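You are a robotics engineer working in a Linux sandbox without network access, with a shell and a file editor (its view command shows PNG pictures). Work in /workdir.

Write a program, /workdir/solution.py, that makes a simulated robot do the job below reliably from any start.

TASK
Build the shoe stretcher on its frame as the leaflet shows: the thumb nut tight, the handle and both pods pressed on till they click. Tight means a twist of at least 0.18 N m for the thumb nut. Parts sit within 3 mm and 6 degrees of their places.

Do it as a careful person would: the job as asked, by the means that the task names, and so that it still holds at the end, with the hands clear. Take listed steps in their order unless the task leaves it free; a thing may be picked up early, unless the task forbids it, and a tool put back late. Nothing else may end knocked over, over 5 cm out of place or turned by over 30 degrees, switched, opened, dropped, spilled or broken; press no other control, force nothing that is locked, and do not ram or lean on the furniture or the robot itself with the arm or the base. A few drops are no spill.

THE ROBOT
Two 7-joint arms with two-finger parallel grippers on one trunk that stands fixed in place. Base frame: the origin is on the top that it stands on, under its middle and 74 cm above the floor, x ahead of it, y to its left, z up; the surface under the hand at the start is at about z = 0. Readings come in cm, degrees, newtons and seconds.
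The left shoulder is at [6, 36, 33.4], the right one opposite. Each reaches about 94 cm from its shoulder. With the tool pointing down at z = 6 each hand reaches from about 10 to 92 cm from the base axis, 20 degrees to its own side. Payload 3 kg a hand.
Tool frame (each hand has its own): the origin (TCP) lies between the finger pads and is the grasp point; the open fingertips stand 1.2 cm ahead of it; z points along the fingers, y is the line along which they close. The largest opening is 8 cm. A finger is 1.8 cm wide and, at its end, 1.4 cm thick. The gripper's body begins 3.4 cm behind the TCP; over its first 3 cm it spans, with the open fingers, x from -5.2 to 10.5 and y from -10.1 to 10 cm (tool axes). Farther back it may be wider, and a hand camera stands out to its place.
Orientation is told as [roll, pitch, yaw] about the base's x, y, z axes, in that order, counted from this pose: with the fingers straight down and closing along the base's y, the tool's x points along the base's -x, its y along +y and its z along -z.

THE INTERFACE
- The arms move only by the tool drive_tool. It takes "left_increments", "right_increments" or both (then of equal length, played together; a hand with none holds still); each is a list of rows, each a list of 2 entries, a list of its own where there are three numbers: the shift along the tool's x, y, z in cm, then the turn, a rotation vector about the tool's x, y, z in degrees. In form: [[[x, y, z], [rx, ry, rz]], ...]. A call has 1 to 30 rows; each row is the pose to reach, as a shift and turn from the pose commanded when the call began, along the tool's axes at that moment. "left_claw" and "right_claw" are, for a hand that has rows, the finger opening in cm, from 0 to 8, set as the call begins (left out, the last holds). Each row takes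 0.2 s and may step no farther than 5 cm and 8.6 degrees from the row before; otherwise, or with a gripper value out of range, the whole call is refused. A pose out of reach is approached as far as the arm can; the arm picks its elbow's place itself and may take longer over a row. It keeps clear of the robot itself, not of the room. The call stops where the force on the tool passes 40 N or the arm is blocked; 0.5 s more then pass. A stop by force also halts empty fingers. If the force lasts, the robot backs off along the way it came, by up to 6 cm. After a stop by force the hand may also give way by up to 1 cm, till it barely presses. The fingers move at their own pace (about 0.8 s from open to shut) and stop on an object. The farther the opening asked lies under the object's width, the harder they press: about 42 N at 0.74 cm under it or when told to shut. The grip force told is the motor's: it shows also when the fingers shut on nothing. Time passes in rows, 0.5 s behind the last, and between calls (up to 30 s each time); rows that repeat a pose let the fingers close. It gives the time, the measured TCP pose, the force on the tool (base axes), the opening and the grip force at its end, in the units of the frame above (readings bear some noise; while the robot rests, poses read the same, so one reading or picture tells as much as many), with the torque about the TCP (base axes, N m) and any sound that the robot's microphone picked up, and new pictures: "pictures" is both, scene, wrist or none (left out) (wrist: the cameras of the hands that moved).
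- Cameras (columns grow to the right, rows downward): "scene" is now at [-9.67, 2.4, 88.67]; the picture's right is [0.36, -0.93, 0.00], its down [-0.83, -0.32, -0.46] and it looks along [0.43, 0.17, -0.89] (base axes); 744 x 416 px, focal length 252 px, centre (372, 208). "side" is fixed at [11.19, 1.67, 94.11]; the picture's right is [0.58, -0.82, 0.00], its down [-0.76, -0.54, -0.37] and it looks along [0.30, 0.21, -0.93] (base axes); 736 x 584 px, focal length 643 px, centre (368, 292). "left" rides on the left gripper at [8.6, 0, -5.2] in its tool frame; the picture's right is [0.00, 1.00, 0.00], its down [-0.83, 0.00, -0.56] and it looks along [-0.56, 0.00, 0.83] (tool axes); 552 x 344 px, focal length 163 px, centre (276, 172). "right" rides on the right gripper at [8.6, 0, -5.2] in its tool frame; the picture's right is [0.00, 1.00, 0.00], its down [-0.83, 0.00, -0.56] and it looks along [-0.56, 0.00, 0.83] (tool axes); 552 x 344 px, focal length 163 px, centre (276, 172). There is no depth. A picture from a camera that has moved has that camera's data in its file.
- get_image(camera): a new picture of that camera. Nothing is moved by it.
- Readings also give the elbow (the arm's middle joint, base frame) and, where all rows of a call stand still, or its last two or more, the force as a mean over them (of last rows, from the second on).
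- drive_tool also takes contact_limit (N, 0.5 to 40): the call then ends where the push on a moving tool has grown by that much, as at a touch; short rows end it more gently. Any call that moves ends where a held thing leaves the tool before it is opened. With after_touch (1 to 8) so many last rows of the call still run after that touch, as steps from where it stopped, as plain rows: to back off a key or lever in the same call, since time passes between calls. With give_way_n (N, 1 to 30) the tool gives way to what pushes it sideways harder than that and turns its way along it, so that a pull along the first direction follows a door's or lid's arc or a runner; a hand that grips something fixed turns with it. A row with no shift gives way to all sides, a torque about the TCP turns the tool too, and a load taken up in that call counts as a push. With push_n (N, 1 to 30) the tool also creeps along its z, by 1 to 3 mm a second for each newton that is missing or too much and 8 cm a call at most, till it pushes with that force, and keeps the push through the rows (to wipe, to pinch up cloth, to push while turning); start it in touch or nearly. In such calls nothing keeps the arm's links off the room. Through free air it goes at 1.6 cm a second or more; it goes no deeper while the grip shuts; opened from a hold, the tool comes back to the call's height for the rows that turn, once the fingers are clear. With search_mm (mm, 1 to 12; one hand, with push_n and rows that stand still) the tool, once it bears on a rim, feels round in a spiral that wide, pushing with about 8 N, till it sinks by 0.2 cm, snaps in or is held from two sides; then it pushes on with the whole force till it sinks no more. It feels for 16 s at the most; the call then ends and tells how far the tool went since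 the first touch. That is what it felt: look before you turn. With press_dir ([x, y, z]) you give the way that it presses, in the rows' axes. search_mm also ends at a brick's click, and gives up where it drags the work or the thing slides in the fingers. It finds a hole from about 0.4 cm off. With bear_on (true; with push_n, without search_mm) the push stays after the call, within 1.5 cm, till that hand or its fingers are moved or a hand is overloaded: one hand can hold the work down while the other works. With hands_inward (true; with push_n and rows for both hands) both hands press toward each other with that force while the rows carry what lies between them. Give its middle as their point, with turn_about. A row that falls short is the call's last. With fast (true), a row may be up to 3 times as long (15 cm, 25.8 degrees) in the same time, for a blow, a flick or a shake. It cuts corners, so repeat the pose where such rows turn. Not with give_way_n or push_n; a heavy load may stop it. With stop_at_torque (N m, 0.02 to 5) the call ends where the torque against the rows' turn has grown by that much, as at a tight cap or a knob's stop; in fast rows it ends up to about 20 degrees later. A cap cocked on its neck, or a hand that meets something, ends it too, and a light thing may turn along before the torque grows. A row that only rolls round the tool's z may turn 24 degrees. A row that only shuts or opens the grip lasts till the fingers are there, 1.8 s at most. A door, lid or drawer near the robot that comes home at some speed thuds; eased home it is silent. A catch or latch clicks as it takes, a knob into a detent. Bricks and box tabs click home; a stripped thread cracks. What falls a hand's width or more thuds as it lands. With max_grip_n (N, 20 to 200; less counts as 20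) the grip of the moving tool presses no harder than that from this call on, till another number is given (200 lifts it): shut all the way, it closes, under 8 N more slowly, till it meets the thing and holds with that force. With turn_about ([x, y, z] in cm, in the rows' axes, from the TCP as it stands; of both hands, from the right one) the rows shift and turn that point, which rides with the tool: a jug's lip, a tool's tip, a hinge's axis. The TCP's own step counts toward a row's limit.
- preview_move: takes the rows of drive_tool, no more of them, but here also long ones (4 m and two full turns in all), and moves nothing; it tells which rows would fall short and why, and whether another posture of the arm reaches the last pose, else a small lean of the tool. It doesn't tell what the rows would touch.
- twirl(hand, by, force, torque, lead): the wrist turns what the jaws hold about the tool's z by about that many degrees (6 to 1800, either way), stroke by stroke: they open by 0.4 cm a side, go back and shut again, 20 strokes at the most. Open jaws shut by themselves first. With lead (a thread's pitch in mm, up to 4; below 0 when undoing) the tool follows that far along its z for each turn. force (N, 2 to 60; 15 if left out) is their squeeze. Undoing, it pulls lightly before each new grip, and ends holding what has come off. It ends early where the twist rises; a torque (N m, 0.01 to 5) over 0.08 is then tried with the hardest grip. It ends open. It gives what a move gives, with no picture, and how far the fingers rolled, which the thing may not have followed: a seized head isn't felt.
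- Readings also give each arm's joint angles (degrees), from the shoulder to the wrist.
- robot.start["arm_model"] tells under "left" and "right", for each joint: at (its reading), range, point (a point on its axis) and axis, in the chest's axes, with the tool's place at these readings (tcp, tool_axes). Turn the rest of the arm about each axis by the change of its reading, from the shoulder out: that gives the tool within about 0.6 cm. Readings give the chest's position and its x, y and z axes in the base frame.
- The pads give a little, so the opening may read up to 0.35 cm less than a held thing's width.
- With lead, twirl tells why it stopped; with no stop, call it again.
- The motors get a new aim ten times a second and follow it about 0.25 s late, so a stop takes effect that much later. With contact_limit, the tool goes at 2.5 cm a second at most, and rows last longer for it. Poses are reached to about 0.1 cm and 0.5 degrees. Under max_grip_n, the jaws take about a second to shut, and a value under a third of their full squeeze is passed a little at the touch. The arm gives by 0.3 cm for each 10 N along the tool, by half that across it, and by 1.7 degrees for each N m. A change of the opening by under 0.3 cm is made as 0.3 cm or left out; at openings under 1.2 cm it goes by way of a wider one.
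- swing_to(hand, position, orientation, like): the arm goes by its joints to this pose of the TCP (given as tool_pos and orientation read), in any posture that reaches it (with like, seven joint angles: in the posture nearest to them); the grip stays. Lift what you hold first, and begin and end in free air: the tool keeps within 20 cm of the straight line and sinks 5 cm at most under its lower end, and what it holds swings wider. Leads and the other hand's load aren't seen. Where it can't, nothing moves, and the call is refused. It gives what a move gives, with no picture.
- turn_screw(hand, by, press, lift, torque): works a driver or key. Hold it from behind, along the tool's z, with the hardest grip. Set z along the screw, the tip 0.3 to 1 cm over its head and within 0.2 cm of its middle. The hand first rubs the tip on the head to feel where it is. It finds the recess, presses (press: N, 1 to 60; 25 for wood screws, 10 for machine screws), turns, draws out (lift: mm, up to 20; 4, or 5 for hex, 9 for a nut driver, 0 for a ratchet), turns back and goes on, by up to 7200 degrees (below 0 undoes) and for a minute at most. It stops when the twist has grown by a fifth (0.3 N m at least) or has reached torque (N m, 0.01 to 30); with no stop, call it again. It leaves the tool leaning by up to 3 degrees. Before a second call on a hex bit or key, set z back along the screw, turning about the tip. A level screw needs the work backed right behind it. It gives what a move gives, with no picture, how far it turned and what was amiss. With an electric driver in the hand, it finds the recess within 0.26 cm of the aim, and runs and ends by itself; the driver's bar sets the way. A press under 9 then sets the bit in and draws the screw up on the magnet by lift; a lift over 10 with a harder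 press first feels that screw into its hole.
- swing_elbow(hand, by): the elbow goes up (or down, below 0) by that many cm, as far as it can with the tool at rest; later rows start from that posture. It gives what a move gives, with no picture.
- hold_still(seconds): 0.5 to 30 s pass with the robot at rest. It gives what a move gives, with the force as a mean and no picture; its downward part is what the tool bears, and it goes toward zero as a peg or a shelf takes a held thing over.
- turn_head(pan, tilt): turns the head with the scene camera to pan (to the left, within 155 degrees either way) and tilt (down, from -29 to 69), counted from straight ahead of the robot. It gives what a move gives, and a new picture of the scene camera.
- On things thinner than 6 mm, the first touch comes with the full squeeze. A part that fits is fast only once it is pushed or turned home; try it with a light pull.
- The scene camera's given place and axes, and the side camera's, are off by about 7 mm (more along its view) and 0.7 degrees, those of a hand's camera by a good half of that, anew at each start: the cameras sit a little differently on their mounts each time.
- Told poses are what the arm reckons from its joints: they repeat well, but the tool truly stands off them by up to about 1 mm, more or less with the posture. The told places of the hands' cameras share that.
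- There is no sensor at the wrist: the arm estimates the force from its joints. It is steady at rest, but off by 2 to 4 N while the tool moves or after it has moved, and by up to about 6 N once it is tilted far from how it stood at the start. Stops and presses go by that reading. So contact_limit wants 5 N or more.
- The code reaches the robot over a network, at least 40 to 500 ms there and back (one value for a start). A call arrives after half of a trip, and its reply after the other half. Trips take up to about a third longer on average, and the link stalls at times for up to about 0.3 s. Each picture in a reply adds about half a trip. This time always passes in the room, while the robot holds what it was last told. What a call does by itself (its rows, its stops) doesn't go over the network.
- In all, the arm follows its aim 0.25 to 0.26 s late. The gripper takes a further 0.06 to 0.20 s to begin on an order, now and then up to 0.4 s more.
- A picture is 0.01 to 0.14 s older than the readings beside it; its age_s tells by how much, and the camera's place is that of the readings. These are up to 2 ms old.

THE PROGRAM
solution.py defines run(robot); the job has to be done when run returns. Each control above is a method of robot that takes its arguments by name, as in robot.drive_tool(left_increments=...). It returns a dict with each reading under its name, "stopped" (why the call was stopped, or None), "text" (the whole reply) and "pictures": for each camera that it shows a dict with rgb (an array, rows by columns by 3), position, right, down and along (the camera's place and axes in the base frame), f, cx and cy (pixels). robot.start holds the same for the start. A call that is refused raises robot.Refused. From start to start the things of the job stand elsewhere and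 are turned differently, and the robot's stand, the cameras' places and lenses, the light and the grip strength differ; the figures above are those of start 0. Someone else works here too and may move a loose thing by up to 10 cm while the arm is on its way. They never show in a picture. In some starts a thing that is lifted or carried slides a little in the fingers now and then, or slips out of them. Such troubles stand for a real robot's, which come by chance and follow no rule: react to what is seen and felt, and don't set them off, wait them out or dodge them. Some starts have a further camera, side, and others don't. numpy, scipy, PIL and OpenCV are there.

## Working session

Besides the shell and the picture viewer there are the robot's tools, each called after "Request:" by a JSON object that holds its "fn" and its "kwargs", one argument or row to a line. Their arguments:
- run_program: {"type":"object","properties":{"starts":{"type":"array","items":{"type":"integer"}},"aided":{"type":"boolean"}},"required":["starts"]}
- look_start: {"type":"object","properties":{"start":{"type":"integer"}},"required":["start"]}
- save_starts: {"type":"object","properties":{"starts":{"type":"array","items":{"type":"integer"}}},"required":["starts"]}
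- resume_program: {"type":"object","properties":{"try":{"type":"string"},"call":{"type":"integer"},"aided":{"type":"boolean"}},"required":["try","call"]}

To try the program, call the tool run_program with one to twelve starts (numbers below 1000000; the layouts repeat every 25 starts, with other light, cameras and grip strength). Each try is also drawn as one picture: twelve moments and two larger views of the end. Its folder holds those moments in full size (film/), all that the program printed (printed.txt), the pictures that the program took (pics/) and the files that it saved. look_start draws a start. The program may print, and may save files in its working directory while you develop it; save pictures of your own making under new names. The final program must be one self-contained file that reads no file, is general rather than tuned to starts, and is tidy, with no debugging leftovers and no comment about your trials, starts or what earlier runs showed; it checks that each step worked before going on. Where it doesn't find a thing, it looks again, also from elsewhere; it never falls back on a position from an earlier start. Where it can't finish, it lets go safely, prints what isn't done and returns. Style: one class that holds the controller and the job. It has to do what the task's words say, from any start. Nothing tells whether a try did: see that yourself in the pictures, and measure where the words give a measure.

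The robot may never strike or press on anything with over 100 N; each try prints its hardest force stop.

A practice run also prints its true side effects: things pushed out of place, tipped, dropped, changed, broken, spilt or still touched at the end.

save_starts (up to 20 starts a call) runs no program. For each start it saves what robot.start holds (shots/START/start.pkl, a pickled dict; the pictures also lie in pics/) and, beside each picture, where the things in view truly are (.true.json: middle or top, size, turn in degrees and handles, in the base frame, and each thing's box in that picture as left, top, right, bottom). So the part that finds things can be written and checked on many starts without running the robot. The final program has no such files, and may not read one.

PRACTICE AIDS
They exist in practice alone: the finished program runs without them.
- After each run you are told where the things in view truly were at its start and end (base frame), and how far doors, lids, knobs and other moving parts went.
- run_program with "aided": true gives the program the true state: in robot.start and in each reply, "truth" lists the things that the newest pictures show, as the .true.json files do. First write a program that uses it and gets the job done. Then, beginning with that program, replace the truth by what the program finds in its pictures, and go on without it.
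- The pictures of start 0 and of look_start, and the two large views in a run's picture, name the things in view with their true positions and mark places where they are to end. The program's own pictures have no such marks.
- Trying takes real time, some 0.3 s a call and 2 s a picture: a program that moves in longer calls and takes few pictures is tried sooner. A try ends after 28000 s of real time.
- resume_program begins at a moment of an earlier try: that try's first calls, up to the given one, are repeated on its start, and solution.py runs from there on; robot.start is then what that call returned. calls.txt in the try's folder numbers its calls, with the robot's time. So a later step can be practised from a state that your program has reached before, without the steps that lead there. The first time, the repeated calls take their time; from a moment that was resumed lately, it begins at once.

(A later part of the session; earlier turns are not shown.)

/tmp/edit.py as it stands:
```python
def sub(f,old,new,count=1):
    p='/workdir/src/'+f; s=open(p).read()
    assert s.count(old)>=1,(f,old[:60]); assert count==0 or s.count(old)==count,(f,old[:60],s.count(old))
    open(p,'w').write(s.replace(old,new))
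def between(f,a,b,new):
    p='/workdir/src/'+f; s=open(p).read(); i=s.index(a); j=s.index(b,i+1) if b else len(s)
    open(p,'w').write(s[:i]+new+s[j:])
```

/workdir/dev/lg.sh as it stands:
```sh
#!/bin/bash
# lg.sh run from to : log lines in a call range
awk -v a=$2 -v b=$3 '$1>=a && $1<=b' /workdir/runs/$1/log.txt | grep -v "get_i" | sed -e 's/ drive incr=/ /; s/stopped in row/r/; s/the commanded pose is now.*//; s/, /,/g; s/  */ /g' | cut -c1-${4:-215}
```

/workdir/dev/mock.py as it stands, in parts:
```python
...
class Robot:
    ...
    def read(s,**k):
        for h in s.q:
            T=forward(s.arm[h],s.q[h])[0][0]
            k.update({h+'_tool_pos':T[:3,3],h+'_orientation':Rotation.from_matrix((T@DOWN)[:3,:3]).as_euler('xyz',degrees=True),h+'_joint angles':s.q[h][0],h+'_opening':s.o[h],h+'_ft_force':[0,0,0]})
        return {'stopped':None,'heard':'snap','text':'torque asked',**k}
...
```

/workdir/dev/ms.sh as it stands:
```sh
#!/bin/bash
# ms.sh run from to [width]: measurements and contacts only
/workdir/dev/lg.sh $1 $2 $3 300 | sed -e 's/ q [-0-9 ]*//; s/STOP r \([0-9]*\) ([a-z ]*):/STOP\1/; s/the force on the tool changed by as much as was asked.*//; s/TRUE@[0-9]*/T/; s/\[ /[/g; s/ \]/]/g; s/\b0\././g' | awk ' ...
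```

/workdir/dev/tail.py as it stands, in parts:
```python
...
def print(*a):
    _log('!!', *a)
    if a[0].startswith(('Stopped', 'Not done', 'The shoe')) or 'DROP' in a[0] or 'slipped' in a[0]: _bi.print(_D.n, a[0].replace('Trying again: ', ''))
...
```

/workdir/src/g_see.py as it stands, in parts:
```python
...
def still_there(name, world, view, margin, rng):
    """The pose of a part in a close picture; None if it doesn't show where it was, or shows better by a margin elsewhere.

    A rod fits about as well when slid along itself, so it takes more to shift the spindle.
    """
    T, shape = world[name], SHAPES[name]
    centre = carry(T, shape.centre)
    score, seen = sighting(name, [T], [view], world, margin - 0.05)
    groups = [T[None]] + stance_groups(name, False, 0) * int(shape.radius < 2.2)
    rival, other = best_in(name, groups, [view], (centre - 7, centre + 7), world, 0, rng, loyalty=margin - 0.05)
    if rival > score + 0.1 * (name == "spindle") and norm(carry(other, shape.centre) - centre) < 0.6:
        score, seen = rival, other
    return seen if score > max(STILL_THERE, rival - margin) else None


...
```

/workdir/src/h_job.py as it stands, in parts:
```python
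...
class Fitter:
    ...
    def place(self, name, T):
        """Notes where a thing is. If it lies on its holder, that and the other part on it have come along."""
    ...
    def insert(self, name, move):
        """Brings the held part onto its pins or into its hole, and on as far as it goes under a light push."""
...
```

View /workdir/runs/040_start610/film.png

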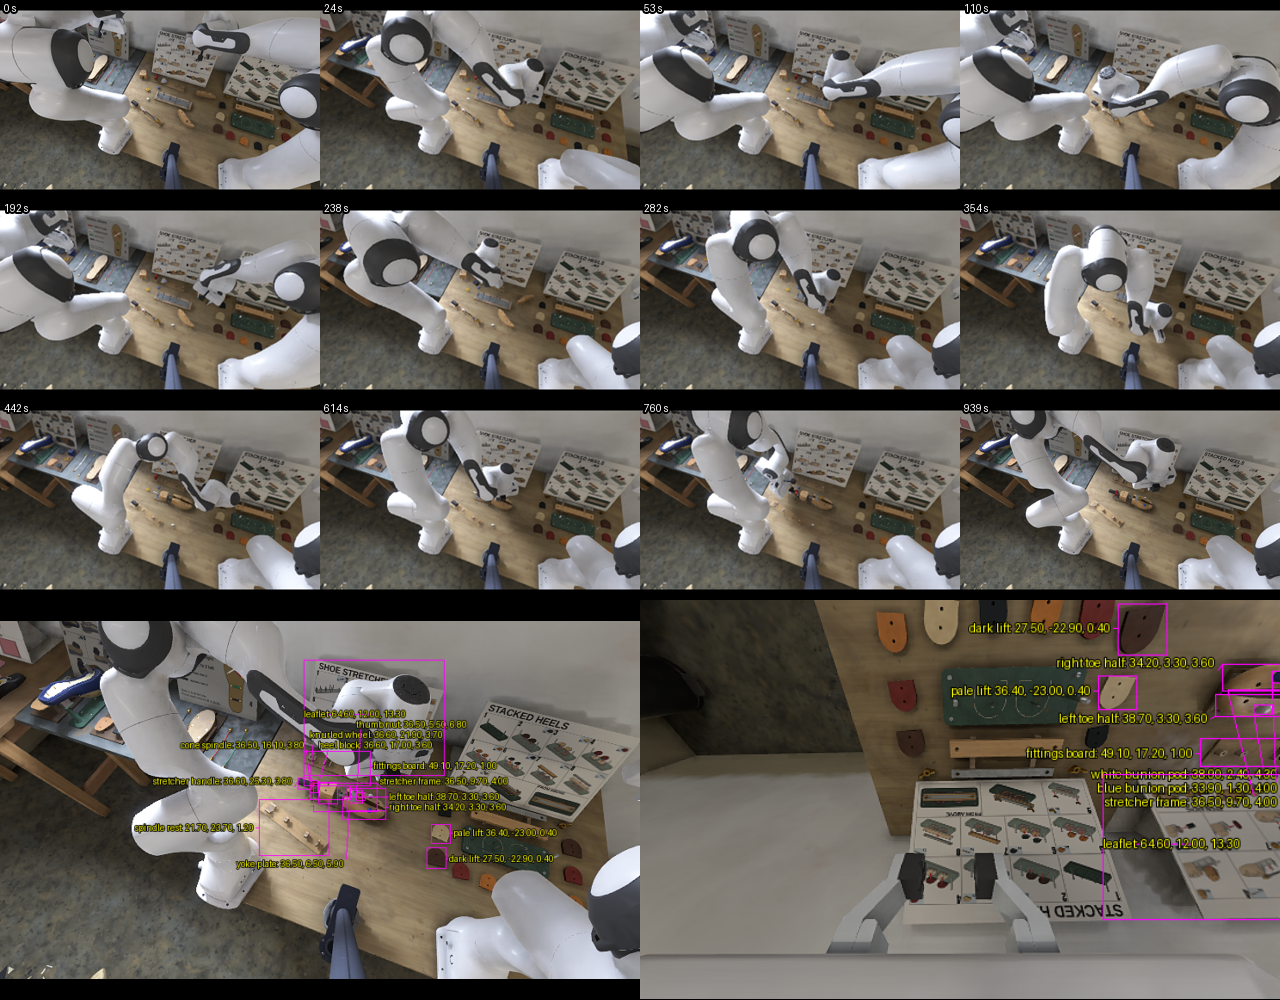

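```bash
cd /workdir; grep "spindle" runs/040_start511/log.txt | cut -c1-200 | head -30; dev/ms.sh 040_start511 90 104 170
```

```text
 34    70 SEE spindle 1.96 [22.89 17.94  2.65] hd -102 up [0. 0. 1.] 13 
 77   162 PLAN spindle right mount c5.1 take [23.43 20.53  3.27] 0,0,-102 put [36.54 18.88  4.42] 0,0,-90 w2.3 n17 2.0s
 83   180 SEE spindle 1.68 [22.77 17.89  2.65] hd -101 up [-0.  0.  1.] 1 
 83   180 SEE spindle 1.78 [22.89 18.47  2.65] hd -101 up [0. 0. 1.] 1 
 90   189 MEAS spindle s0.61 slid [-0.04  0.   -0.02 -0.24 -7.27  0.22] miss [-0.09  0.08 -3.57] [7.  0.  0.4] fr [-0.02 -0.01  0.04] c [36.64 16.12  6.9 ] 
 92   190 MEAS spindle s0.67 slid [-0.05  0.   -0.02 -0.26 -7.87  0.21] miss [ 0.   -0.03 -2.3 ] [ 0.8  0.  -0. ] fr [-0.08 -0.03  0.05] c [36.46 16.23  6.09] 
 94   192 MEAS spindle s0.62 slid [-0.08 -0.01 -0.02 -0.15 -7.95  0.21] miss [ 0.01 -0.01 -2.2 ] [ 0.3  0.  -0. ] fr [-0.07 -0.03  0.04] c [36.46 16.22  6.02] 
 96   195 MEAS spindle s0.62 slid [-0.08 -0.   -0.02 -0.16 -8.76 -0.32] miss [-0.03  0.04 -0.77] [ 1.2  0.  -0.5] fr [-0.06 -0.01  0.04] c [36.49 16.18  4.52] 
 98   197 MEAS spindle s0.57 slid [-0.08 -0.02 -0.02 -0.07 -9.92  0.02] miss [ 0.02  0.02 -0.46] [ 2.3  0.  -0.1] fr [-0.08 -0.02  0.03] c [36.44 16.2   4.12] 
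100   199 MEAS spindle s0.56 slid [-0.09 -0.01 -0.02 -0.09 -9.57  0.13] miss [ 0.02 -0.04 -0.33] [1.7 0.  0. ] fr [-0.06 -0.01  0.03] c [36.47 16.26  4.05] 
105   213 SEAT spindle s0.66 off [-0.01 -0.29  1.39] [-9.  -0.1  0. ] 
112   224 SEAT spindle s0.65 off [ 0.01 -0.27  1.32] [-9.1  0.1 -0.5] 
119   235 SEAT spindle s0.61 off [ 0.   -0.27  1.28] [-9.1  0.1 -0.5] 
126   245 SEAT spindle s0.61 off [ 0.   -0.27  1.24] [-9.1  0.  -0.7] 
126   245 !! Trying again: the spindle would not go home.
128   247 SEAT spindle s0.61 off [ 0.02 -0.27  1.3 ] [-9.2  0.2 -0.6] 
131   258 SEAT spindle s0.61 off [ 0.01 -0.29  1.23] [-9.1  0.1 -0.1] 
131   258 SEE spindle 1.63 [36.54 16.03  4.51] hd -90 up [ 0.15 -0.12  0.98] 2 
134   268 SEAT spindle s0.61 off [-0.01 -0.22  1.41] [-10.1  -0.2  -1.2] 
134   268 SEE spindle 1.70 [36.52 16.08  4.54] hd -90 up [ 0.16 -0.24  0.96] 3 
134   268 PLAN spindle left stage c6.4 take [36.5  12.03  6.14] 1,-9,-90 put [ 17.52 -12.14   1.88] 0,-2,-100 w2.9 n25 1.4s
145   293 SEE spindle 1.69 [36.61 16.15  4.6 ] hd -90 up [ 0.15 -0.23  0.96] 1 
145   293 SEE spindle 1.71 [36.64 14.95  4.33] hd -90 up [ 0.18 -0.2   0.96] 1 
153   306 MEAS spindle s0.67 slid [-0.07  0.   -0.06  0.06 -0.33 -0.09] miss [19.03 24.18  1.05] [ 1.9  0.  10.3] fr [0. 0. 0.] c [18.23 -8.02  2.61] 
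157   312 PLAN spindle left mount c0.1 take [18.16 -8.52  1.39] 0,-2,-100 put [36.51 15.68  4.42] 0,0,-90 w2.5 n24 0.8s
159   314 SEE spindle 2.03 [18.4  -7.92  0.76] hd -100 up [0.04 0.   1.  ] 1 
159   314 SEE spindle 2.02 [18.4  -7.92  0.76] hd -100 up [0.04 0.   1.  ] 1 
166   325 MEAS spindle s0.80 slid [ 0.07  0.01 -0.02  0.08 -0.22 -0.12] miss [-0.05  0.11 -2.81] [ 0.4  0.  -0.1] fr [0.06 0.06 0.04] c [36.62 16.17  6.62] 
168   326 MEAS spindle s0.83 slid [ 0.07  0.01 -0.01  0.08 -0.52 -0.12] miss [ 0.   -0.03 -2.15] [ 0.6  0.  -0. ] fr [0.05 0.01 0.06] c [36.57 16.27  5.96] 
170   328 MEAS spindle s0.84 slid [ 0.08  0.01 -0.    0.08 -0.66 -0.12] miss [-0.04 -0.01 -2.1 ] [-0.1  0.  -0.1] fr [0.06 0.02 0.04] c [36.61 16.26  5.95] 
 90 189 MEAS spindle s0.61 slid [-.04 . -.02 -.24 -7.27 .22] miss [-.09 .08 -3.57] [7. . .4] fr [-.02 -.01 .04] c [36.64 16.12 6.9] 
 92 190 MEAS spindle s0.67 slid [-.05 . -.02 -.26 -7.87 .21] miss [. -.03 -2.3] [.8 . -.] fr [-.08 -.03 .05] c [36.46 16.23 6.09] 
 94 192 MEAS spindle s0.62 slid [-.08 -.01 -.02 -.15 -7.95 .21] miss [.01 -.01 -2.2] [.3 . -.] fr [-.07 -.03 .04] c [36.46 16.22 6.02] 
 95 195 . R 12 cont=7 > [36.46,18.93,5.07] [-.2,7.5,-89.7] F [.7,-.5,1.7] o .72
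 96 195 MEAS spindle s0.62 slid [-.08 -. -.02 -.16 -8.76 -.32] miss [-.03 .04 -.77] [1.2 . -.5] fr [-.06 -.01 .04] c [36.49 16.18 4.52] 
 97 197 . R 6 cont=9 > [36.44,18.95,4.62] [-.1,7.6,-89.7] F [-1.2,-2.0,7.7] o .72
 98 197 MEAS spindle s0.57 slid [-.08 -.02 -.02 -.07 -9.92 .02] miss [.02 .02 -.46] [2.3 . -.1] fr [-.08 -.02 .03] c [36.44 16.2 4.12] 
 99 199 . R 4 cont=14 > [36.47,19.02,4.58] [.1,7.9,-89.7] F [-3.1,-3.5,17.6] o .72
100 199 MEAS spindle s0.56 slid [-.09 -.01 -.02 -.09 -9.57 .13] miss [.02 -.04 -.33] [1.7 . .] fr [-.06 -.01 .03] c [36.47 16.26 4.05] 
```

```bash
cd /workdir; ls runs/040_start511; python3 - <<'EOF'
import glob,re
import numpy as np
for f in sorted(glob.glob('/workdir/runs/03[3-9]*/log.txt')+glob.glob('/workdir/runs/04*/log.txt')):
    S=[(int(m.group(1)),float(m.group(2)),np.array(m.group(3).split(),float),int(m.group(4))) for m in re.finditer(r'(?m)^ *(\d+) +\d+ SEE spindle (\S+) \[(.*?)\] hd \S+ up \[.*?\] (\d+)',open(f).read())]
    for p,a,b in zip(S,S[1:],S[2:]):
        if a[0]==b[0] and a[3]==1:
            d=np.linalg.norm(a[2]-b[2]); e=np.linalg.norm(a[2]-p[2])
            if 0.25<d<0.8 or 0.25<e<0.8: print(f.split('/')[3],a[0],'before %.2f (%d) %s'%(p[1],p[3],p[2][:2]),'own %.2f %s'%(a[1],a[2][:2]),'rival %.2f %s'%(b[1],b[2][:2]))
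EOF
```

```text
calls.txt
film
film.png
log.txt
looks.pkl
pics
printed.txt
solution.py
texts.pkl
033_start201 116 before 1.98 (13) [27.79 25.74] own 1.68 [27.85 25.71] rival 1.75 [27.86 26.4 ]
033_start211 86 before 1.85 (13) [22.93 17.91] own 1.74 [22.91 17.9 ] rival 1.76 [23.01 18.41]
034_start300 115 before 1.84 (13) [25.68 26.8 ] own 1.90 [25.63 26.85] rival 1.69 [25.7  27.15]
034_start302 127 before 2.02 (13) [24.21 20.25] own 1.73 [24.29 20.55] rival 1.60 [24.35 21.74]
034_start305 114 before 2.08 (13) [28.32 19.57] own 1.74 [28.32 19.51] rival 1.76 [28.33 20.01]
035_start322 89 before 2.14 (13) [26.55 22.24] own 1.94 [26.56 22.15] rival 1.83 [26.47 22.82]
036_start347 172 before 1.84 (13) [26.59 22.12] own 1.82 [26.53 22.13] rival 1.63 [26.42 22.82]
038_start400 115 before 2.02 (13) [25.69 26.85] own 1.93 [25.61 26.86] rival 1.80 [25.69 27.2 ]
039_start511 87 before 1.84 (13) [22.92 17.93] own 1.71 [22.84 17.88] rival 1.77 [22.97 18.47]
039_start517 113 before 2.07 (13) [27.02 22.08] own 1.85 [26.94 22.09] rival 1.80 [26.89 22.39]
040_start511 83 before 1.96 (13) [22.89 17.94] own 1.68 [22.77 17.89] rival 1.78 [22.89 18.47]
040_start605 113 before 2.09 (13) [28.36 19.57] own 1.97 [28.35 19.62] rival 1.76 [28.36 19.95]
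```

```bash
cd /workdir; grep -l Traceback runs/03*/log.txt runs/04*/log.txt; python - <<'EOF'
import sys; sys.path.insert(0,'/tmp')
from edit import *
sub('g_see.py','''    if rival > score + 0.1 * (name == "spindle") and norm(''','''    if rival > score and name != "spindle" and norm(''')
sub('g_see.py','''    A rod fits about as well when slid along itself, so it takes more to shift the spindle.''','''    A rod fits about as well when slid along itself, so no rival close by takes the spindle's place.''')
EOF
./mk.sh dev
```

```text
2069 solution.py
```

Request:
{"fn": "run_program", "kwargs": {
  "starts": [609,611,612,613,614,615,616,617,618,619,620,621]
}}

```text
start 609: the program ran to its end; ended at 1224 s after 479 calls; force stops 0; side effects: none; picture: runs/041_start609/film.png
truly, at the start (base frame, cm): left toe half middle [44.4, -8.6, 2.2], turned -75.0 degrees; right toe half middle [25.7, -10.9, 2.2], turned -111.0 degrees; heel block middle [10.2, 10.8, 2.2], turned -41.0 degrees; cone spindle middle [26.6, 19.9, 2.6], turned 82.0 degrees; knurled wheel middle [47.5, 29.1, 3.4], turned 97.0 degrees; yoke plate middle [48.2, 22.8, 1.8], turned -83.0 degrees; thumb nut middle [47.0, 2.7, 0.7], turned 126.0 degrees; stretcher handle middle [28.5, 33.5, 2.6], turned 82.0 degrees; white bunion pod middle [13.1, 0.7, 0.8], turned -123.0 degrees; blue bunion pod middle [50.0, 35.7, 0.8], turned 9.0 degrees; leaflet middle [64.6, 12.0, 13.3], turned -90.0 degrees; fittings board middle [48.7, 19.1, 1.0], turned -83.0 degrees; spindle rest middle [27.1, 23.5, 1.2], turned -98.0 degrees; stretcher frame middle [36.5, 9.8, 4.0], turned -90.0 degrees; wing nut middle [52.3, -25.2, 1.2], turned -90.0 degrees; rubber top piece middle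 [45.0, -23.0, 0.4], turned -80.0 degrees
truly, at the end (base frame, cm): left toe half middle [38.7, 3.4, 3.6], turned -90.0 degrees; right toe half middle [34.2, 3.3, 3.6], turned -90.0 degrees; heel block middle [36.5, 17.0, 3.6], turned -90.0 degrees; cone spindle middle [36.5, 16.1, 3.8], turned -180.0 degrees; knurled wheel middle [36.4, 22.1, 3.7], turned 180.0 degrees; yoke plate middle [36.4, 6.7, 5.9], turned -90.0 degrees; thumb nut middle [36.5, 5.6, 6.8], turned 33.0 degrees; stretcher handle middle [36.4, 25.4, 3.8], turned 180.0 degrees; white bunion pod middle [39.0, 2.4, 4.3], turned -173.0 degrees; blue bunion pod middle [34.0, 1.4, 4.0], turned -140.0 degrees; stretcher frame middle [36.5, 9.8, 4.0], turned -90.0 degrees; fittings board middle [48.7, 19.1, 1.0], turned -83.0 degrees; spindle rest middle [27.1, 23.5, 1.2], turned -98.0 degrees; pale lift middle [36.3, -23.0, 0.4], turned -95.0 degrees; dark lift middle [27.5, -22.9, 0.4], turned -83.0 degrees; leaflet middle [64.6, 12.0, 13.3], turned -90.0 degrees
297 the white pod slipped out of the fingers.
409 the white pod slipped out of the fingers.
479 The shoe stretcher is built.

start 611: the program ran to its end; ended at 681 s after 266 calls; force stops 0; side effects: none; picture: runs/041_start611/film.png
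truly, at the start (base frame, cm): left toe half middle [47.7, -7.0, 2.2], turned -105.0 degrees; right toe half middle [19.4, -2.2, 2.2], turned -53.0 degrees; heel block middle [31.5, 41.0, 2.2], turned -164.0 degrees; cone spindle middle [22.8, 17.9, 2.6], turned 79.0 degrees; knurled wheel middle [48.9, 31.5, 3.4], turned 85.0 degrees; yoke plate middle [48.3, 25.2, 1.8], turned -95.0 degrees; thumb nut middle [36.6, 28.7, 0.7], turned 85.0 degrees; stretcher handle middle [25.6, 31.4, 2.6], turned 79.0 degrees; white bunion pod middle [29.3, -0.7, 0.8], turned -165.0 degrees; blue bunion pod middle [43.4, 5.0, 0.8], turned 150.0 degrees; leaflet middle [64.6, 12.0, 13.3], turned -90.0 degrees; green strap middle [43.5, 56.5, 0.4]; green strap end middle [53.3, 56.6, 0.6], turned -90.0 degrees; green strap end middle [33.7, 56.6, 0.6], turned -90.0 degrees; red strap middle [43.5, 62.6, 0.4]; red strap end middle [51.4, 62.6, 0.6], turned -90.0 degrees
truly, at the end (base frame, cm): left toe half middle [38.8, 3.3, 3.6], turned -90.0 degrees; right toe half middle [34.2, 3.3, 3.6], turned -91.0 degrees; heel block middle [36.5, 16.9, 3.6], turned -90.0 degrees; cone spindle middle [36.5, 16.0, 3.8], turned 180.0 degrees; knurled wheel middle [36.6, 21.9, 3.7], turned 0.0 degrees; yoke plate middle [36.5, 6.5, 5.9], turned -90.0 degrees; thumb nut middle [36.5, 5.5, 6.8], turned 53.0 degrees; stretcher handle middle [36.6, 25.3, 3.8], turned 180.0 degrees; white bunion pod middle [39.0, 2.3, 4.3], turned -79.0 degrees; blue bunion pod middle [34.0, 1.3, 4.0], turned -131.0 degrees; stretcher frame middle [36.5, 9.7, 4.0], turned -90.0 degrees; spindle rest middle [23.5, 21.4, 1.2], turned -101.0 degrees; pale lift middle [36.3, -23.0, 0.4], turned -95.0 degrees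; fittings board middle [47.9, 21.6, 1.0], turned -95.0 degrees; dark lift middle [27.5, -22.9, 0.4], turned -83.0 degrees; leaflet middle [64.6, 12.0, 13.3], turned -90.0 degrees
266 The shoe stretcher is built.

start 612: the program ran to its end; ended at 832 s after 308 calls; force stops 0; side effects: none; picture: runs/041_start612/film.png
truly, at the start (base frame, cm): left toe half middle [43.7, -5.9, 2.2], turned -88.0 degrees; right toe half middle [22.6, -1.4, 2.2], turned -117.0 degrees; heel block middle [35.2, 34.8, 2.2], turned -174.0 degrees; cone spindle middle [20.0, 17.1, 2.6], turned 76.0 degrees; knurled wheel middle [47.4, 28.7, 3.4], turned 95.0 degrees; yoke plate middle [48.0, 22.3, 1.8], turned -85.0 degrees; thumb nut middle [31.0, 27.3, 0.7], turned -150.0 degrees; stretcher handle middle [23.3, 30.4, 2.6], turned 76.0 degrees; white bunion pod middle [32.4, -7.5, 0.8], turned -106.0 degrees; blue bunion pod middle [38.0, 28.6, 0.8], turned 7.0 degrees; leaflet middle [64.6, 12.0, 13.3], turned -90.0 degrees; fittings board middle [48.4, 18.7, 1.0], turned -85.0 degrees; stretcher frame middle [36.5, 9.8, 4.0], turned -90.0 degrees; green strap middle [43.5, 56.5, 0.4]; green strap end middle [53.3, 56.6, 0.6], turned -90.0 degrees; green strap end middle [33.7, 56.6, 0.6], turned -90.0 degrees
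truly, at the end (base frame, cm): left toe half middle [38.7, 3.3, 3.6], turned -90.0 degrees; right toe half middle [34.2, 3.3, 3.6], turned -90.0 degrees; heel block middle [36.6, 17.0, 3.6], turned -90.0 degrees; cone spindle middle [36.6, 16.1, 3.8], turned 0.0 degrees; knurled wheel middle [36.6, 21.9, 3.7], turned 0.0 degrees; yoke plate middle [36.6, 6.6, 5.9], turned -89.0 degrees; thumb nut middle [36.5, 5.6, 6.8], turned -170.0 degrees; stretcher handle middle [36.6, 25.3, 3.8], turned 179.0 degrees; white bunion pod middle [38.9, 2.3, 4.3], turned -84.0 degrees; blue bunion pod middle [34.0, 1.3, 4.0], turned -141.0 degrees; stretcher frame middle [36.5, 9.7, 4.0], turned -90.0 degrees; fittings board middle [48.4, 18.7, 1.0], turned -85.0 degrees; spindle rest middle [20.8, 20.6, 1.2], turned -104.0 degrees; pale lift middle [36.4, -23.0, 0.4], turned -95.0 degrees; dark lift middle [27.5, -22.9, 0.4], turned -83.0 degrees; leaflet middle [64.6, 12.0, 13.3], turned -90.0 degrees
67 the right half slipped out of the fingers.
308 The shoe stretcher is built.

start 613: the program ran to its end; ended at 865 s after 348 calls; force stops 0; side effects: none; picture: runs/041_start613/film.png
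truly, at the start (base frame, cm): left toe half middle [43.1, -5.1, 2.2], turned -90.0 degrees; right toe half middle [19.9, -4.6, 2.2], turned -100.0 degrees; heel block middle [34.6, 28.9, 2.2], turned -138.0 degrees; cone spindle middle [17.4, 14.8, 2.6], turned 66.0 degrees; knurled wheel middle [43.6, 33.3, 3.4], turned 101.0 degrees; yoke plate middle [44.8, 27.1, 1.8], turned -79.0 degrees; thumb nut middle [41.5, 40.4, 0.7], turned -81.0 degrees; stretcher handle middle [23.1, 27.3, 2.6], turned 66.0 degrees; white bunion pod middle [54.4, 36.0, 0.8], turned 7.0 degrees; blue bunion pod middle [62.1, 38.3, 0.8], turned -135.0 degrees; leaflet middle [64.6, 12.0, 13.3], turned -90.0 degrees; green strap middle [43.5, 56.5, 0.4]; green strap end middle [53.3, 56.6, 0.6], turned -90.0 degrees; green strap end middle [33.7, 56.6, 0.6], turned -90.0 degrees; red strap middle [43.5, 62.6, 0.4]; red strap end middle [51.4, 62.6, 0.6], turned -90.0 degrees
truly, at the end (base frame, cm): left toe half middle [38.7, 3.3, 3.6], turned -90.0 degrees; right toe half middle [34.1, 3.3, 3.6], turned -91.0 degrees; heel block middle [36.4, 16.9, 3.6], turned -90.0 degrees; cone spindle middle [36.4, 16.1, 3.8], turned 180.0 degrees; knurled wheel middle [36.4, 21.9, 3.7], turned 180.0 degrees; yoke plate middle [36.4, 6.6, 5.9], turned -89.0 degrees; thumb nut middle [36.4, 5.5, 6.8], turned 41.0 degrees; stretcher handle middle [36.4, 25.3, 3.8], turned 180.0 degrees; white bunion pod middle [38.9, 2.3, 4.3], turned -66.0 degrees; blue bunion pod middle [33.9, 1.3, 4.0], turned -133.0 degrees; stretcher frame middle [36.4, 9.7, 4.0], turned -90.0 degrees; spindle rest middle [18.9, 18.1, 1.2], turned -114.0 degrees; pale lift middle [36.4, -23.0, 0.4], turned -95.0 degrees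; dark lift middle [27.5, -22.9, 0.4], turned -83.0 degrees; fittings board middle [45.5, 23.5, 1.0], turned -79.0 degrees; leaflet middle [64.6, 12.0, 13.3], turned -90.0 degrees
186 the nut slipped out of the fingers.
348 The shoe stretcher is built.

start 614: the program ran to its end; ended at 1260 s after 409 calls; force stops 0; side effects: none; picture: runs/041_start614/film.png
truly, at the start (base frame, cm): left toe half middle [48.3, -4.2, 2.2], turned -77.0 degrees; right toe half middle [17.5, 2.8, 2.2], turned -78.0 degrees; heel block middle [52.6, 43.9, 2.2], turned -37.0 degrees; cone spindle middle [25.4, 19.8, 2.6], turned 89.0 degrees; knurled wheel middle [49.2, 34.2, 3.4], turned 79.0 degrees; yoke plate middle [48.0, 28.0, 1.8], turned -101.0 degrees; thumb nut middle [46.3, 8.3, 0.7], turned -88.0 degrees; stretcher handle middle [25.8, 33.6, 2.6], turned 89.0 degrees; white bunion pod middle [31.8, 15.1, 0.8], turned -134.0 degrees; blue bunion pod middle [12.4, 13.9, 0.8], turned -59.0 degrees; leaflet middle [64.6, 17.0, 13.3], turned -90.0 degrees; green strap middle [43.5, 61.5, 0.4]; green strap end middle [33.7, 61.6, 0.6], turned -90.0 degrees; green strap end middle [53.3, 61.6, 0.6], turned -90.0 degrees; red strap middle [43.5, 67.6, 0.4]; red strap end middle [35.6, 67.6, 0.6], turned -90.0 degrees
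truly, at the end (base frame, cm): left toe half middle [38.7, 8.3, 3.6], turned -90.0 degrees; right toe half middle [34.2, 8.3, 3.6], turned -90.0 degrees; heel block middle [36.4, 21.9, 3.6], turned -91.0 degrees; cone spindle middle [36.4, 21.0, 3.8], turned 180.0 degrees; knurled wheel middle [36.4, 27.0, 3.7], turned 180.0 degrees; yoke plate middle [36.5, 11.6, 5.9], turned -90.0 degrees; thumb nut middle [36.5, 10.5, 6.8], turned -163.0 degrees; stretcher handle middle [36.4, 30.3, 3.8], turned 180.0 degrees; white bunion pod middle [38.9, 7.3, 4.3], turned -82.0 degrees; blue bunion pod middle [34.0, 6.3, 4.0], turned -138.0 degrees; stretcher frame middle [36.5, 14.7, 4.0], turned -90.0 degrees; spindle rest middle [25.4, 23.4, 1.2], turned -91.0 degrees; fittings board middle [47.2, 24.4, 1.0], turned -101.0 degrees; pale lift middle [36.4, -18.0, 0.4], turned -95.0 degrees; dark lift middle [27.5, -17.9, 0.4], turned -83.0 degrees; leaflet middle [64.6, 17.0, 13.3], turned -90.0 degrees
173 the heel slipped out of the fingers.
185 the heel slipped out of the fingers.
197 the heel slipped out of the fingers.
209 the heel slipped out of the fingers.
409 The shoe stretcher is built.

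start 615: the program ran to its end; ended at 1019 s after 379 calls; force stops 0; side effects: none; picture: runs/041_start615/film.png
truly, at the start (base frame, cm): left toe half middle [48.2, -9.7, 2.2], turned -90.0 degrees; right toe half middle [22.0, -6.8, 2.2], turned -89.0 degrees; heel block middle [34.5, 35.5, 2.2], turned -118.0 degrees; cone spindle middle [22.2, 14.1, 2.6], turned 98.0 degrees; knurled wheel middle [48.5, 28.5, 3.4], turned 90.0 degrees; yoke plate middle [48.5, 22.2, 1.8], turned -90.0 degrees; thumb nut middle [30.3, 3.2, 0.7], turned -25.0 degrees; stretcher handle middle [20.3, 27.7, 2.6], turned 98.0 degrees; white bunion pod middle [52.5, 16.1, 0.8], turned 149.0 degrees; blue bunion pod middle [37.7, 26.5, 0.8], turned 154.0 degrees; leaflet middle [64.6, 12.0, 13.3], turned -90.0 degrees; green strap end middle [53.3, 56.6, 0.6], turned -90.0 degrees; green strap middle [43.5, 56.5, 0.4]; green strap end middle [33.7, 56.6, 0.6], turned -90.0 degrees; red strap end middle [51.4, 62.6, 0.6], turned -90.0 degrees; wing nut middle [52.3, -25.1, 1.2], turned -90.0 degrees
truly, at the end (base frame, cm): left toe half middle [38.8, 3.3, 3.6], turned -90.0 degrees; right toe half middle [34.3, 3.3, 3.6], turned -90.0 degrees; heel block middle [36.5, 17.0, 3.6], turned -90.0 degrees; cone spindle middle [36.6, 16.1, 3.8], turned 179.0 degrees; knurled wheel middle [36.6, 22.1, 3.7], turned -1.0 degrees; yoke plate middle [36.5, 6.6, 5.9], turned -90.0 degrees; thumb nut middle [36.5, 5.6, 6.8], turned -49.0 degrees; stretcher handle middle [36.7, 25.3, 3.8], turned 179.0 degrees; white bunion pod middle [39.0, 2.4, 4.3], turned -61.0 degrees; blue bunion pod middle [34.1, 1.4, 4.0], turned -157.0 degrees; stretcher frame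 middle [36.5, 9.7, 4.0], turned -90.0 degrees; spindle rest middle [21.7, 17.6, 1.2], turned -82.0 degrees; fittings board middle [48.5, 18.5, 1.0], turned -90.0 degrees; pale lift middle [36.4, -23.0, 0.4], turned -95.0 degrees; dark lift middle [27.5, -22.9, 0.4], turned -83.0 degrees; leaflet middle [64.6, 12.0, 13.3], turned -90.0 degrees
379 The shoe stretcher is built.

start 616: the program ran to its end; ended at 965 s after 369 calls; force stops 0; side effects: none; picture: runs/041_start616/film.png
truly, at the start (base frame, cm): left toe half middle [48.8, -0.8, 2.2], turned -115.0 degrees; right toe half middle [20.4, 8.8, 2.2], turned -70.0 degrees; heel block middle [39.0, 39.9, 2.2], turned 16.0 degrees; cone spindle middle [23.0, 27.8, 2.6], turned 108.0 degrees; knurled wheel middle [48.9, 37.6, 3.4], turned 84.0 degrees; yoke plate middle [49.0, 31.2, 1.8], turned -89.0 degrees; thumb nut middle [33.5, 2.4, 0.7], turned -153.0 degrees; stretcher handle middle [18.7, 40.9, 2.6], turned 108.0 degrees; white bunion pod middle [41.5, 31.1, 0.8], turned -117.0 degrees; blue bunion pod middle [49.5, 44.8, 0.8], turned -91.0 degrees; leaflet middle [64.6, 22.0, 13.3], turned -90.0 degrees; spindle rest middle [21.8, 31.2, 1.2], turned -72.0 degrees; stretcher frame middle [36.5, 19.8, 4.0], turned -90.0 degrees; wing nut middle [52.3, -15.1, 1.2], turned -90.0 degrees; fittings board middle [49.1, 27.6, 1.0], turned -89.0 degrees; rubber top piece middle [45.0, -13.0, 0.4], turned -80.0 degrees
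truly, at the end (base frame, cm): left toe half middle [38.8, 13.3, 3.6], turned -90.0 degrees; right toe half middle [34.3, 13.3, 3.6], turned -90.0 degrees; heel block middle [36.5, 27.0, 3.6], turned -90.0 degrees; cone spindle middle [36.5, 26.1, 3.8], turned 1.0 degrees; knurled wheel middle [36.5, 31.9, 3.7], turned 1.0 degrees; yoke plate middle [36.6, 16.6, 5.9], turned -90.0 degrees; thumb nut middle [36.5, 15.6, 6.8], turned -169.0 degrees; stretcher handle middle [36.4, 35.3, 3.8], turned -180.0 degrees; white bunion pod middle [39.0, 12.4, 4.3], turned 84.0 degrees; blue bunion pod middle [34.1, 11.3, 4.0], turned -48.0 degrees; stretcher frame middle [36.5, 19.7, 4.0], turned -90.0 degrees; fittings board middle [49.2, 27.6, 1.0], turned -89.0 degrees; pale lift middle [36.4, -13.0, 0.4], turned -95.0 degrees; spindle rest middle [21.8, 31.2, 1.2], turned -72.0 degrees; dark lift middle [27.5, -12.9, 0.4], turned -83.0 degrees; leaflet middle [64.6, 22.0, 13.3], turned -90.0 degrees
46 the left half slipped out of the fingers.
84 the right half slipped out of the fingers.
369 The shoe stretcher is built.

start 617: the program ran to its end; ended at 1235 s after 358 calls; force stops 0; side effects: none; picture: runs/041_start617/film.png
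truly, at the start (base frame, cm): left toe half middle [49.6, -4.6, 2.2], turned -104.0 degrees; right toe half middle [25.7, 1.6, 2.2], turned -97.0 degrees; heel block middle [39.1, 33.7, 2.2], turned 124.0 degrees; cone spindle middle [27.0, 22.1, 2.6], turned 99.0 degrees; knurled wheel middle [49.3, 27.6, 3.4], turned 93.0 degrees; yoke plate middle [49.6, 21.2, 1.8], turned -87.0 degrees; thumb nut middle [54.0, 43.0, 0.7], turned 42.0 degrees; stretcher handle middle [24.8, 35.6, 2.6], turned 99.0 degrees; white bunion pod middle [41.4, 26.9, 0.8], turned 137.0 degrees; blue bunion pod middle [31.4, 9.3, 0.8], turned 120.0 degrees; leaflet middle [64.6, 12.0, 13.3], turned -90.0 degrees; green strap middle [43.5, 56.5, 0.4]; green strap end middle [33.7, 56.6, 0.6], turned -90.0 degrees; red strap end middle [35.6, 62.6, 0.6], turned -90.0 degrees; red strap middle [43.5, 62.6, 0.4]; green strap end middle [53.3, 56.6, 0.6], turned -90.0 degrees
truly, at the end (base frame, cm): left toe half middle [38.7, 3.3, 3.6], turned -90.0 degrees; right toe half middle [34.1, 3.3, 3.6], turned -90.0 degrees; heel block middle [36.4, 17.0, 3.6], turned -90.0 degrees; cone spindle middle [36.4, 16.1, 3.8], turned -180.0 degrees; knurled wheel middle [36.4, 21.9, 3.7], turned 1.0 degrees; yoke plate middle [36.4, 6.6, 5.9], turned -90.0 degrees; thumb nut middle [36.4, 5.5, 6.8], turned 11.0 degrees; stretcher handle middle [36.3, 25.3, 3.8], turned -180.0 degrees; white bunion pod middle [38.9, 2.3, 4.3], turned -84.0 degrees; blue bunion pod middle [31.9, 11.5, 0.8], turned -10.0 degrees; stretcher frame middle [36.4, 9.7, 4.0], turned -90.0 degrees; spindle rest middle [26.4, 25.6, 1.2], turned -80.0 degrees; fittings board middle [49.7, 17.6, 1.0], turned -87.0 degrees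; leaflet middle [64.6, 12.0, 13.3], turned -90.0 degrees; red strap end middle [35.6, 62.6, 0.6], turned -90.0 degrees; cork sandal sole middle [43.5, 73.1, 2.0], turned 0.0 degrees
357 Stopped: the blue pod could not be mounted.
358 Not done: blue pod.

start 618: the program ran to its end; ended at 799 s after 284 calls; force stops 0; side effects: none; picture: runs/041_start618/film.png
truly, at the start (base frame, cm): left toe half middle [50.4, -2.0, 2.2], turned -101.0 degrees; right toe half middle [26.8, -1.4, 2.2], turned -64.0 degrees; heel block middle [51.9, 39.7, 2.2], turned -166.0 degrees; cone spindle middle [27.7, 20.5, 2.6], turned 98.0 degrees; knurled wheel middle [50.1, 29.7, 3.4], turned 90.0 degrees; yoke plate middle [50.1, 23.3, 1.8], turned -90.0 degrees; thumb nut middle [41.7, 33.4, 0.7], turned -71.0 degrees; stretcher handle middle [25.8, 34.1, 2.6], turned 98.0 degrees; white bunion pod middle [16.6, 9.8, 0.8], turned -8.0 degrees; blue bunion pod middle [34.2, 29.5, 0.8], turned 93.0 degrees; leaflet middle [64.6, 12.0, 13.3], turned -90.0 degrees; green strap middle [43.5, 56.5, 0.4]; green strap end middle [33.7, 56.6, 0.6], turned -90.0 degrees; stretcher frame middle [36.5, 9.8, 4.0], turned -90.0 degrees; red strap middle [43.5, 62.6, 0.4]; red strap end middle [35.6, 62.6, 0.6], turned -90.0 degrees
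truly, at the end (base frame, cm): left toe half middle [38.7, 3.3, 3.6], turned -90.0 degrees; right toe half middle [34.1, 3.3, 3.6], turned -90.0 degrees; heel block middle [36.4, 17.0, 3.6], turned -90.0 degrees; cone spindle middle [36.4, 16.1, 3.8], turned 1.0 degrees; knurled wheel middle [36.4, 22.1, 3.7], turned 0.0 degrees; yoke plate middle [36.4, 6.6, 5.9], turned -90.0 degrees; thumb nut middle [36.4, 5.5, 6.8], turned -107.0 degrees; stretcher handle middle [36.4, 25.3, 3.8], turned -180.0 degrees; white bunion pod middle [38.9, 2.3, 4.3], turned -67.0 degrees; blue bunion pod middle [33.9, 1.4, 4.0], turned -155.0 degrees; stretcher frame middle [36.4, 9.7, 4.0], turned -90.0 degrees; pale lift middle [36.4, -23.0, 0.4], turned -95.0 degrees; spindle rest middle [27.0, 24.0, 1.2], turned -82.0 degrees; dark lift middle [27.5, -22.9, 0.4], turned -83.0 degrees; fittings board middle [50.0, 19.9, 1.0], turned -91.0 degrees; leaflet middle [64.6, 12.0, 13.3], turned -90.0 degrees
284 The shoe stretcher is built.

start 619: the program ran to its end; ended at 864 s after 300 calls; force stops 0; side effects: none; picture: runs/041_start619/film.png
truly, at the start (base frame, cm): left toe half middle [43.0, -11.1, 2.2], turned -91.0 degrees; right toe half middle [27.4, -6.3, 2.2], turned -73.0 degrees; heel block middle [31.9, 27.7, 2.2], turned 144.0 degrees; cone spindle middle [20.2, 18.0, 2.6], turned 79.0 degrees; knurled wheel middle [48.8, 27.7, 3.4], turned 91.0 degrees; yoke plate middle [48.9, 21.4, 1.8], turned -89.0 degrees; thumb nut middle [40.8, 26.1, 0.7], turned 148.0 degrees; stretcher handle middle [22.8, 31.5, 2.6], turned 79.0 degrees; white bunion pod middle [29.8, 11.2, 0.8], turned 34.0 degrees; blue bunion pod middle [30.2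, 35.4, 0.8], turned 112.0 degrees; green strap end middle [53.3, 56.6, 0.6], turned -90.0 degrees; green strap middle [43.5, 56.5, 0.4]; leaflet middle [64.6, 12.0, 13.3], turned -90.0 degrees; red strap end middle [51.4, 62.6, 0.6], turned -90.0 degrees; green strap end middle [33.7, 56.6, 0.6], turned -90.0 degrees; red strap middle [43.5, 62.6, 0.4]
truly, at the end (base frame, cm): left toe half middle [38.7, 3.3, 3.6], turned -90.0 degrees; right toe half middle [34.2, 3.3, 3.6], turned -90.0 degrees; heel block middle [36.5, 16.9, 3.6], turned -90.0 degrees; cone spindle middle [36.5, 16.1, 3.8], turned 179.0 degrees; knurled wheel middle [36.6, 22.1, 3.7], turned 0.0 degrees; yoke plate middle [36.4, 6.6, 5.9], turned -90.0 degrees; thumb nut middle [36.5, 5.5, 6.8], turned 118.0 degrees; stretcher handle middle [36.6, 25.3, 3.8], turned 179.0 degrees; white bunion pod middle [38.9, 2.3, 4.3], turned -78.0 degrees; blue bunion pod middle [34.0, 1.3, 4.0], turned -153.0 degrees; stretcher frame middle [36.5, 9.7, 4.0], turned -90.0 degrees; fittings board middle [49.0, 17.7, 1.0], turned -89.0 degrees; spindle rest middle [20.9, 21.5, 1.2], turned -101.0 degrees; pale lift middle [36.3, -23.0, 0.4], turned -95.0 degrees; dark lift middle [27.5, -22.9, 0.4], turned -83.0 degrees; leaflet middle [64.6, 12.0, 13.3], turned -90.0 degrees
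300 The shoe stretcher is built.

start 620: the program ran to its end; ended at 809 s after 304 calls; force stops 1, the hardest at 44 N; side effects: none; picture: runs/041_start620/film.png
truly, at the start (base frame, cm): left toe half middle [49.8, 15.0, 2.2], turned -96.0 degrees; right toe half middle [15.1, 20.7, 2.2], turned -82.0 degrees; heel block middle [37.7, 53.1, 2.2], turned 73.0 degrees; cone spindle middle [22.1, 39.4, 2.6], turned 96.0 degrees; knurled wheel middle [49.0, 48.0, 3.4], turned 92.0 degrees; yoke plate middle [49.2, 41.6, 1.8], turned -88.0 degrees; thumb nut middle [34.8, 8.5, 0.7], turned -17.0 degrees; stretcher handle middle [20.7, 53.0, 2.6], turned 96.0 degrees; white bunion pod middle [21.3, 61.0, 0.8], turned -31.0 degrees; blue bunion pod middle [49.3, 55.3, 0.8], turned -52.0 degrees; wing nut middle [52.3, -5.1, 1.2], turned -90.0 degrees; rubber top piece middle [45.0, -3.0, 0.4], turned -80.0 degrees; leaflet middle [64.6, 32.0, 13.3], turned -90.0 degrees; spindle rest middle [21.7, 42.9, 1.2], turned -84.0 degrees; pale lift middle [36.3, -3.0, 0.4], turned -95.0 degrees; stretcher frame middle [36.5, 29.8, 4.0], turned -90.0 degrees
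truly, at the end (base frame, cm): left toe half middle [38.9, 23.3, 3.6], turned -90.0 degrees; right toe half middle [34.3, 23.3, 3.6], turned -90.0 degrees; heel block middle [36.5, 36.9, 3.6], turned -90.0 degrees; cone spindle middle [36.6, 36.1, 3.8], turned 180.0 degrees; knurled wheel middle [36.5, 42.0, 3.7], turned 0.0 degrees; yoke plate middle [36.6, 26.6, 5.9], turned -90.0 degrees; thumb nut middle [36.6, 25.5, 6.8], turned -80.0 degrees; stretcher handle middle [36.5, 45.3, 3.8], turned 178.0 degrees; white bunion pod middle [39.1, 22.4, 4.3], turned -65.0 degrees; blue bunion pod middle [34.1, 21.4, 4.0], turned 59.0 degrees; stretcher frame middle [36.6, 29.7, 4.0], turned -90.0 degrees; leaflet middle [64.6, 32.0, 13.3], turned -90.0 degrees; pale lift middle [36.3, -3.0, 0.4], turned -95.0 degrees; rubber top piece middle [45.0, -3.0, 0.4], turned -80.0 degrees; fittings board middle [49.3, 38.0, 1.0], turned -89.0 degrees; dark lift middle [27.5, -2.9, 0.4], turned -83.0 degrees
271 the blue pod slipped out of the fingers.
304 The shoe stretcher is built.

start 621: the program ran to its end; ended at 1068 s after 390 calls; force stops 0; side effects: none; picture: runs/041_start621/film.png
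truly, at the start (base frame, cm): left toe half middle [48.9, -10.9, 2.2], turned -78.0 degrees; right toe half middle [28.4, -8.5, 2.2], turned -72.0 degrees; heel block middle [30.2, 39.6, 2.2], turned -100.0 degrees; cone spindle middle [26.0, 15.8, 2.6], turned 90.0 degrees; knurled wheel middle [44.0, 32.0, 3.4], turned 100.0 degrees; yoke plate middle [45.1, 25.7, 1.8], turned -80.0 degrees; thumb nut middle [48.6, 5.2, 0.7], turned 165.0 degrees; stretcher handle middle [26.0, 29.6, 2.6], turned 90.0 degrees; white bunion pod middle [20.1, 3.3, 0.8], turned -22.0 degrees; blue bunion pod middle [37.2, 31.7, 0.8], turned -54.0 degrees; leaflet middle [64.6, 12.0, 13.3], turned -90.0 degrees; green strap end middle [53.3, 56.6, 0.6], turned -90.0 degrees; green strap middle [43.5, 56.5, 0.4]; red strap end middle [51.4, 62.6, 0.6], turned -90.0 degrees; red strap middle [43.5, 62.6, 0.4]; green strap end middle [33.7, 56.6, 0.6], turned -90.0 degrees
truly, at the end (base frame, cm): left toe half middle [38.7, 3.3, 3.6], turned -90.0 degrees; right toe half middle [34.2, 3.3, 3.6], turned -90.0 degrees; heel block middle [36.4, 16.9, 3.6], turned -91.0 degrees; cone spindle middle [36.4, 16.0, 3.8], turned -180.0 degrees; knurled wheel middle [36.4, 22.0, 3.7], turned 179.0 degrees; yoke plate middle [36.4, 6.6, 5.9], turned -90.0 degrees; thumb nut middle [36.4, 5.5, 6.8], turned 91.0 degrees; stretcher handle middle [36.3, 25.3, 3.8], turned -180.0 degrees; white bunion pod middle [38.9, 2.4, 4.3], turned -62.0 degrees; blue bunion pod middle [34.0, 1.3, 4.0], turned -128.0 degrees; stretcher frame middle [36.4, 9.7, 4.0], turned -90.0 degrees; spindle rest middle [26.1, 19.4, 1.2], turned -90.0 degrees; fittings board middle [45.7, 22.1, 1.0], turned -80.0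 degrees; pale lift middle [36.3, -23.0, 0.4], turned -95.0 degrees; dark lift middle [27.5, -22.9, 0.4], turned -83.0 degrees; leaflet middle [64.6, 12.0, 13.3], turned -90.0 degrees
146 the yoke slipped out of the fingers.
352 the blue pod slipped out of the fingers.
390 The shoe stretcher is built.
```

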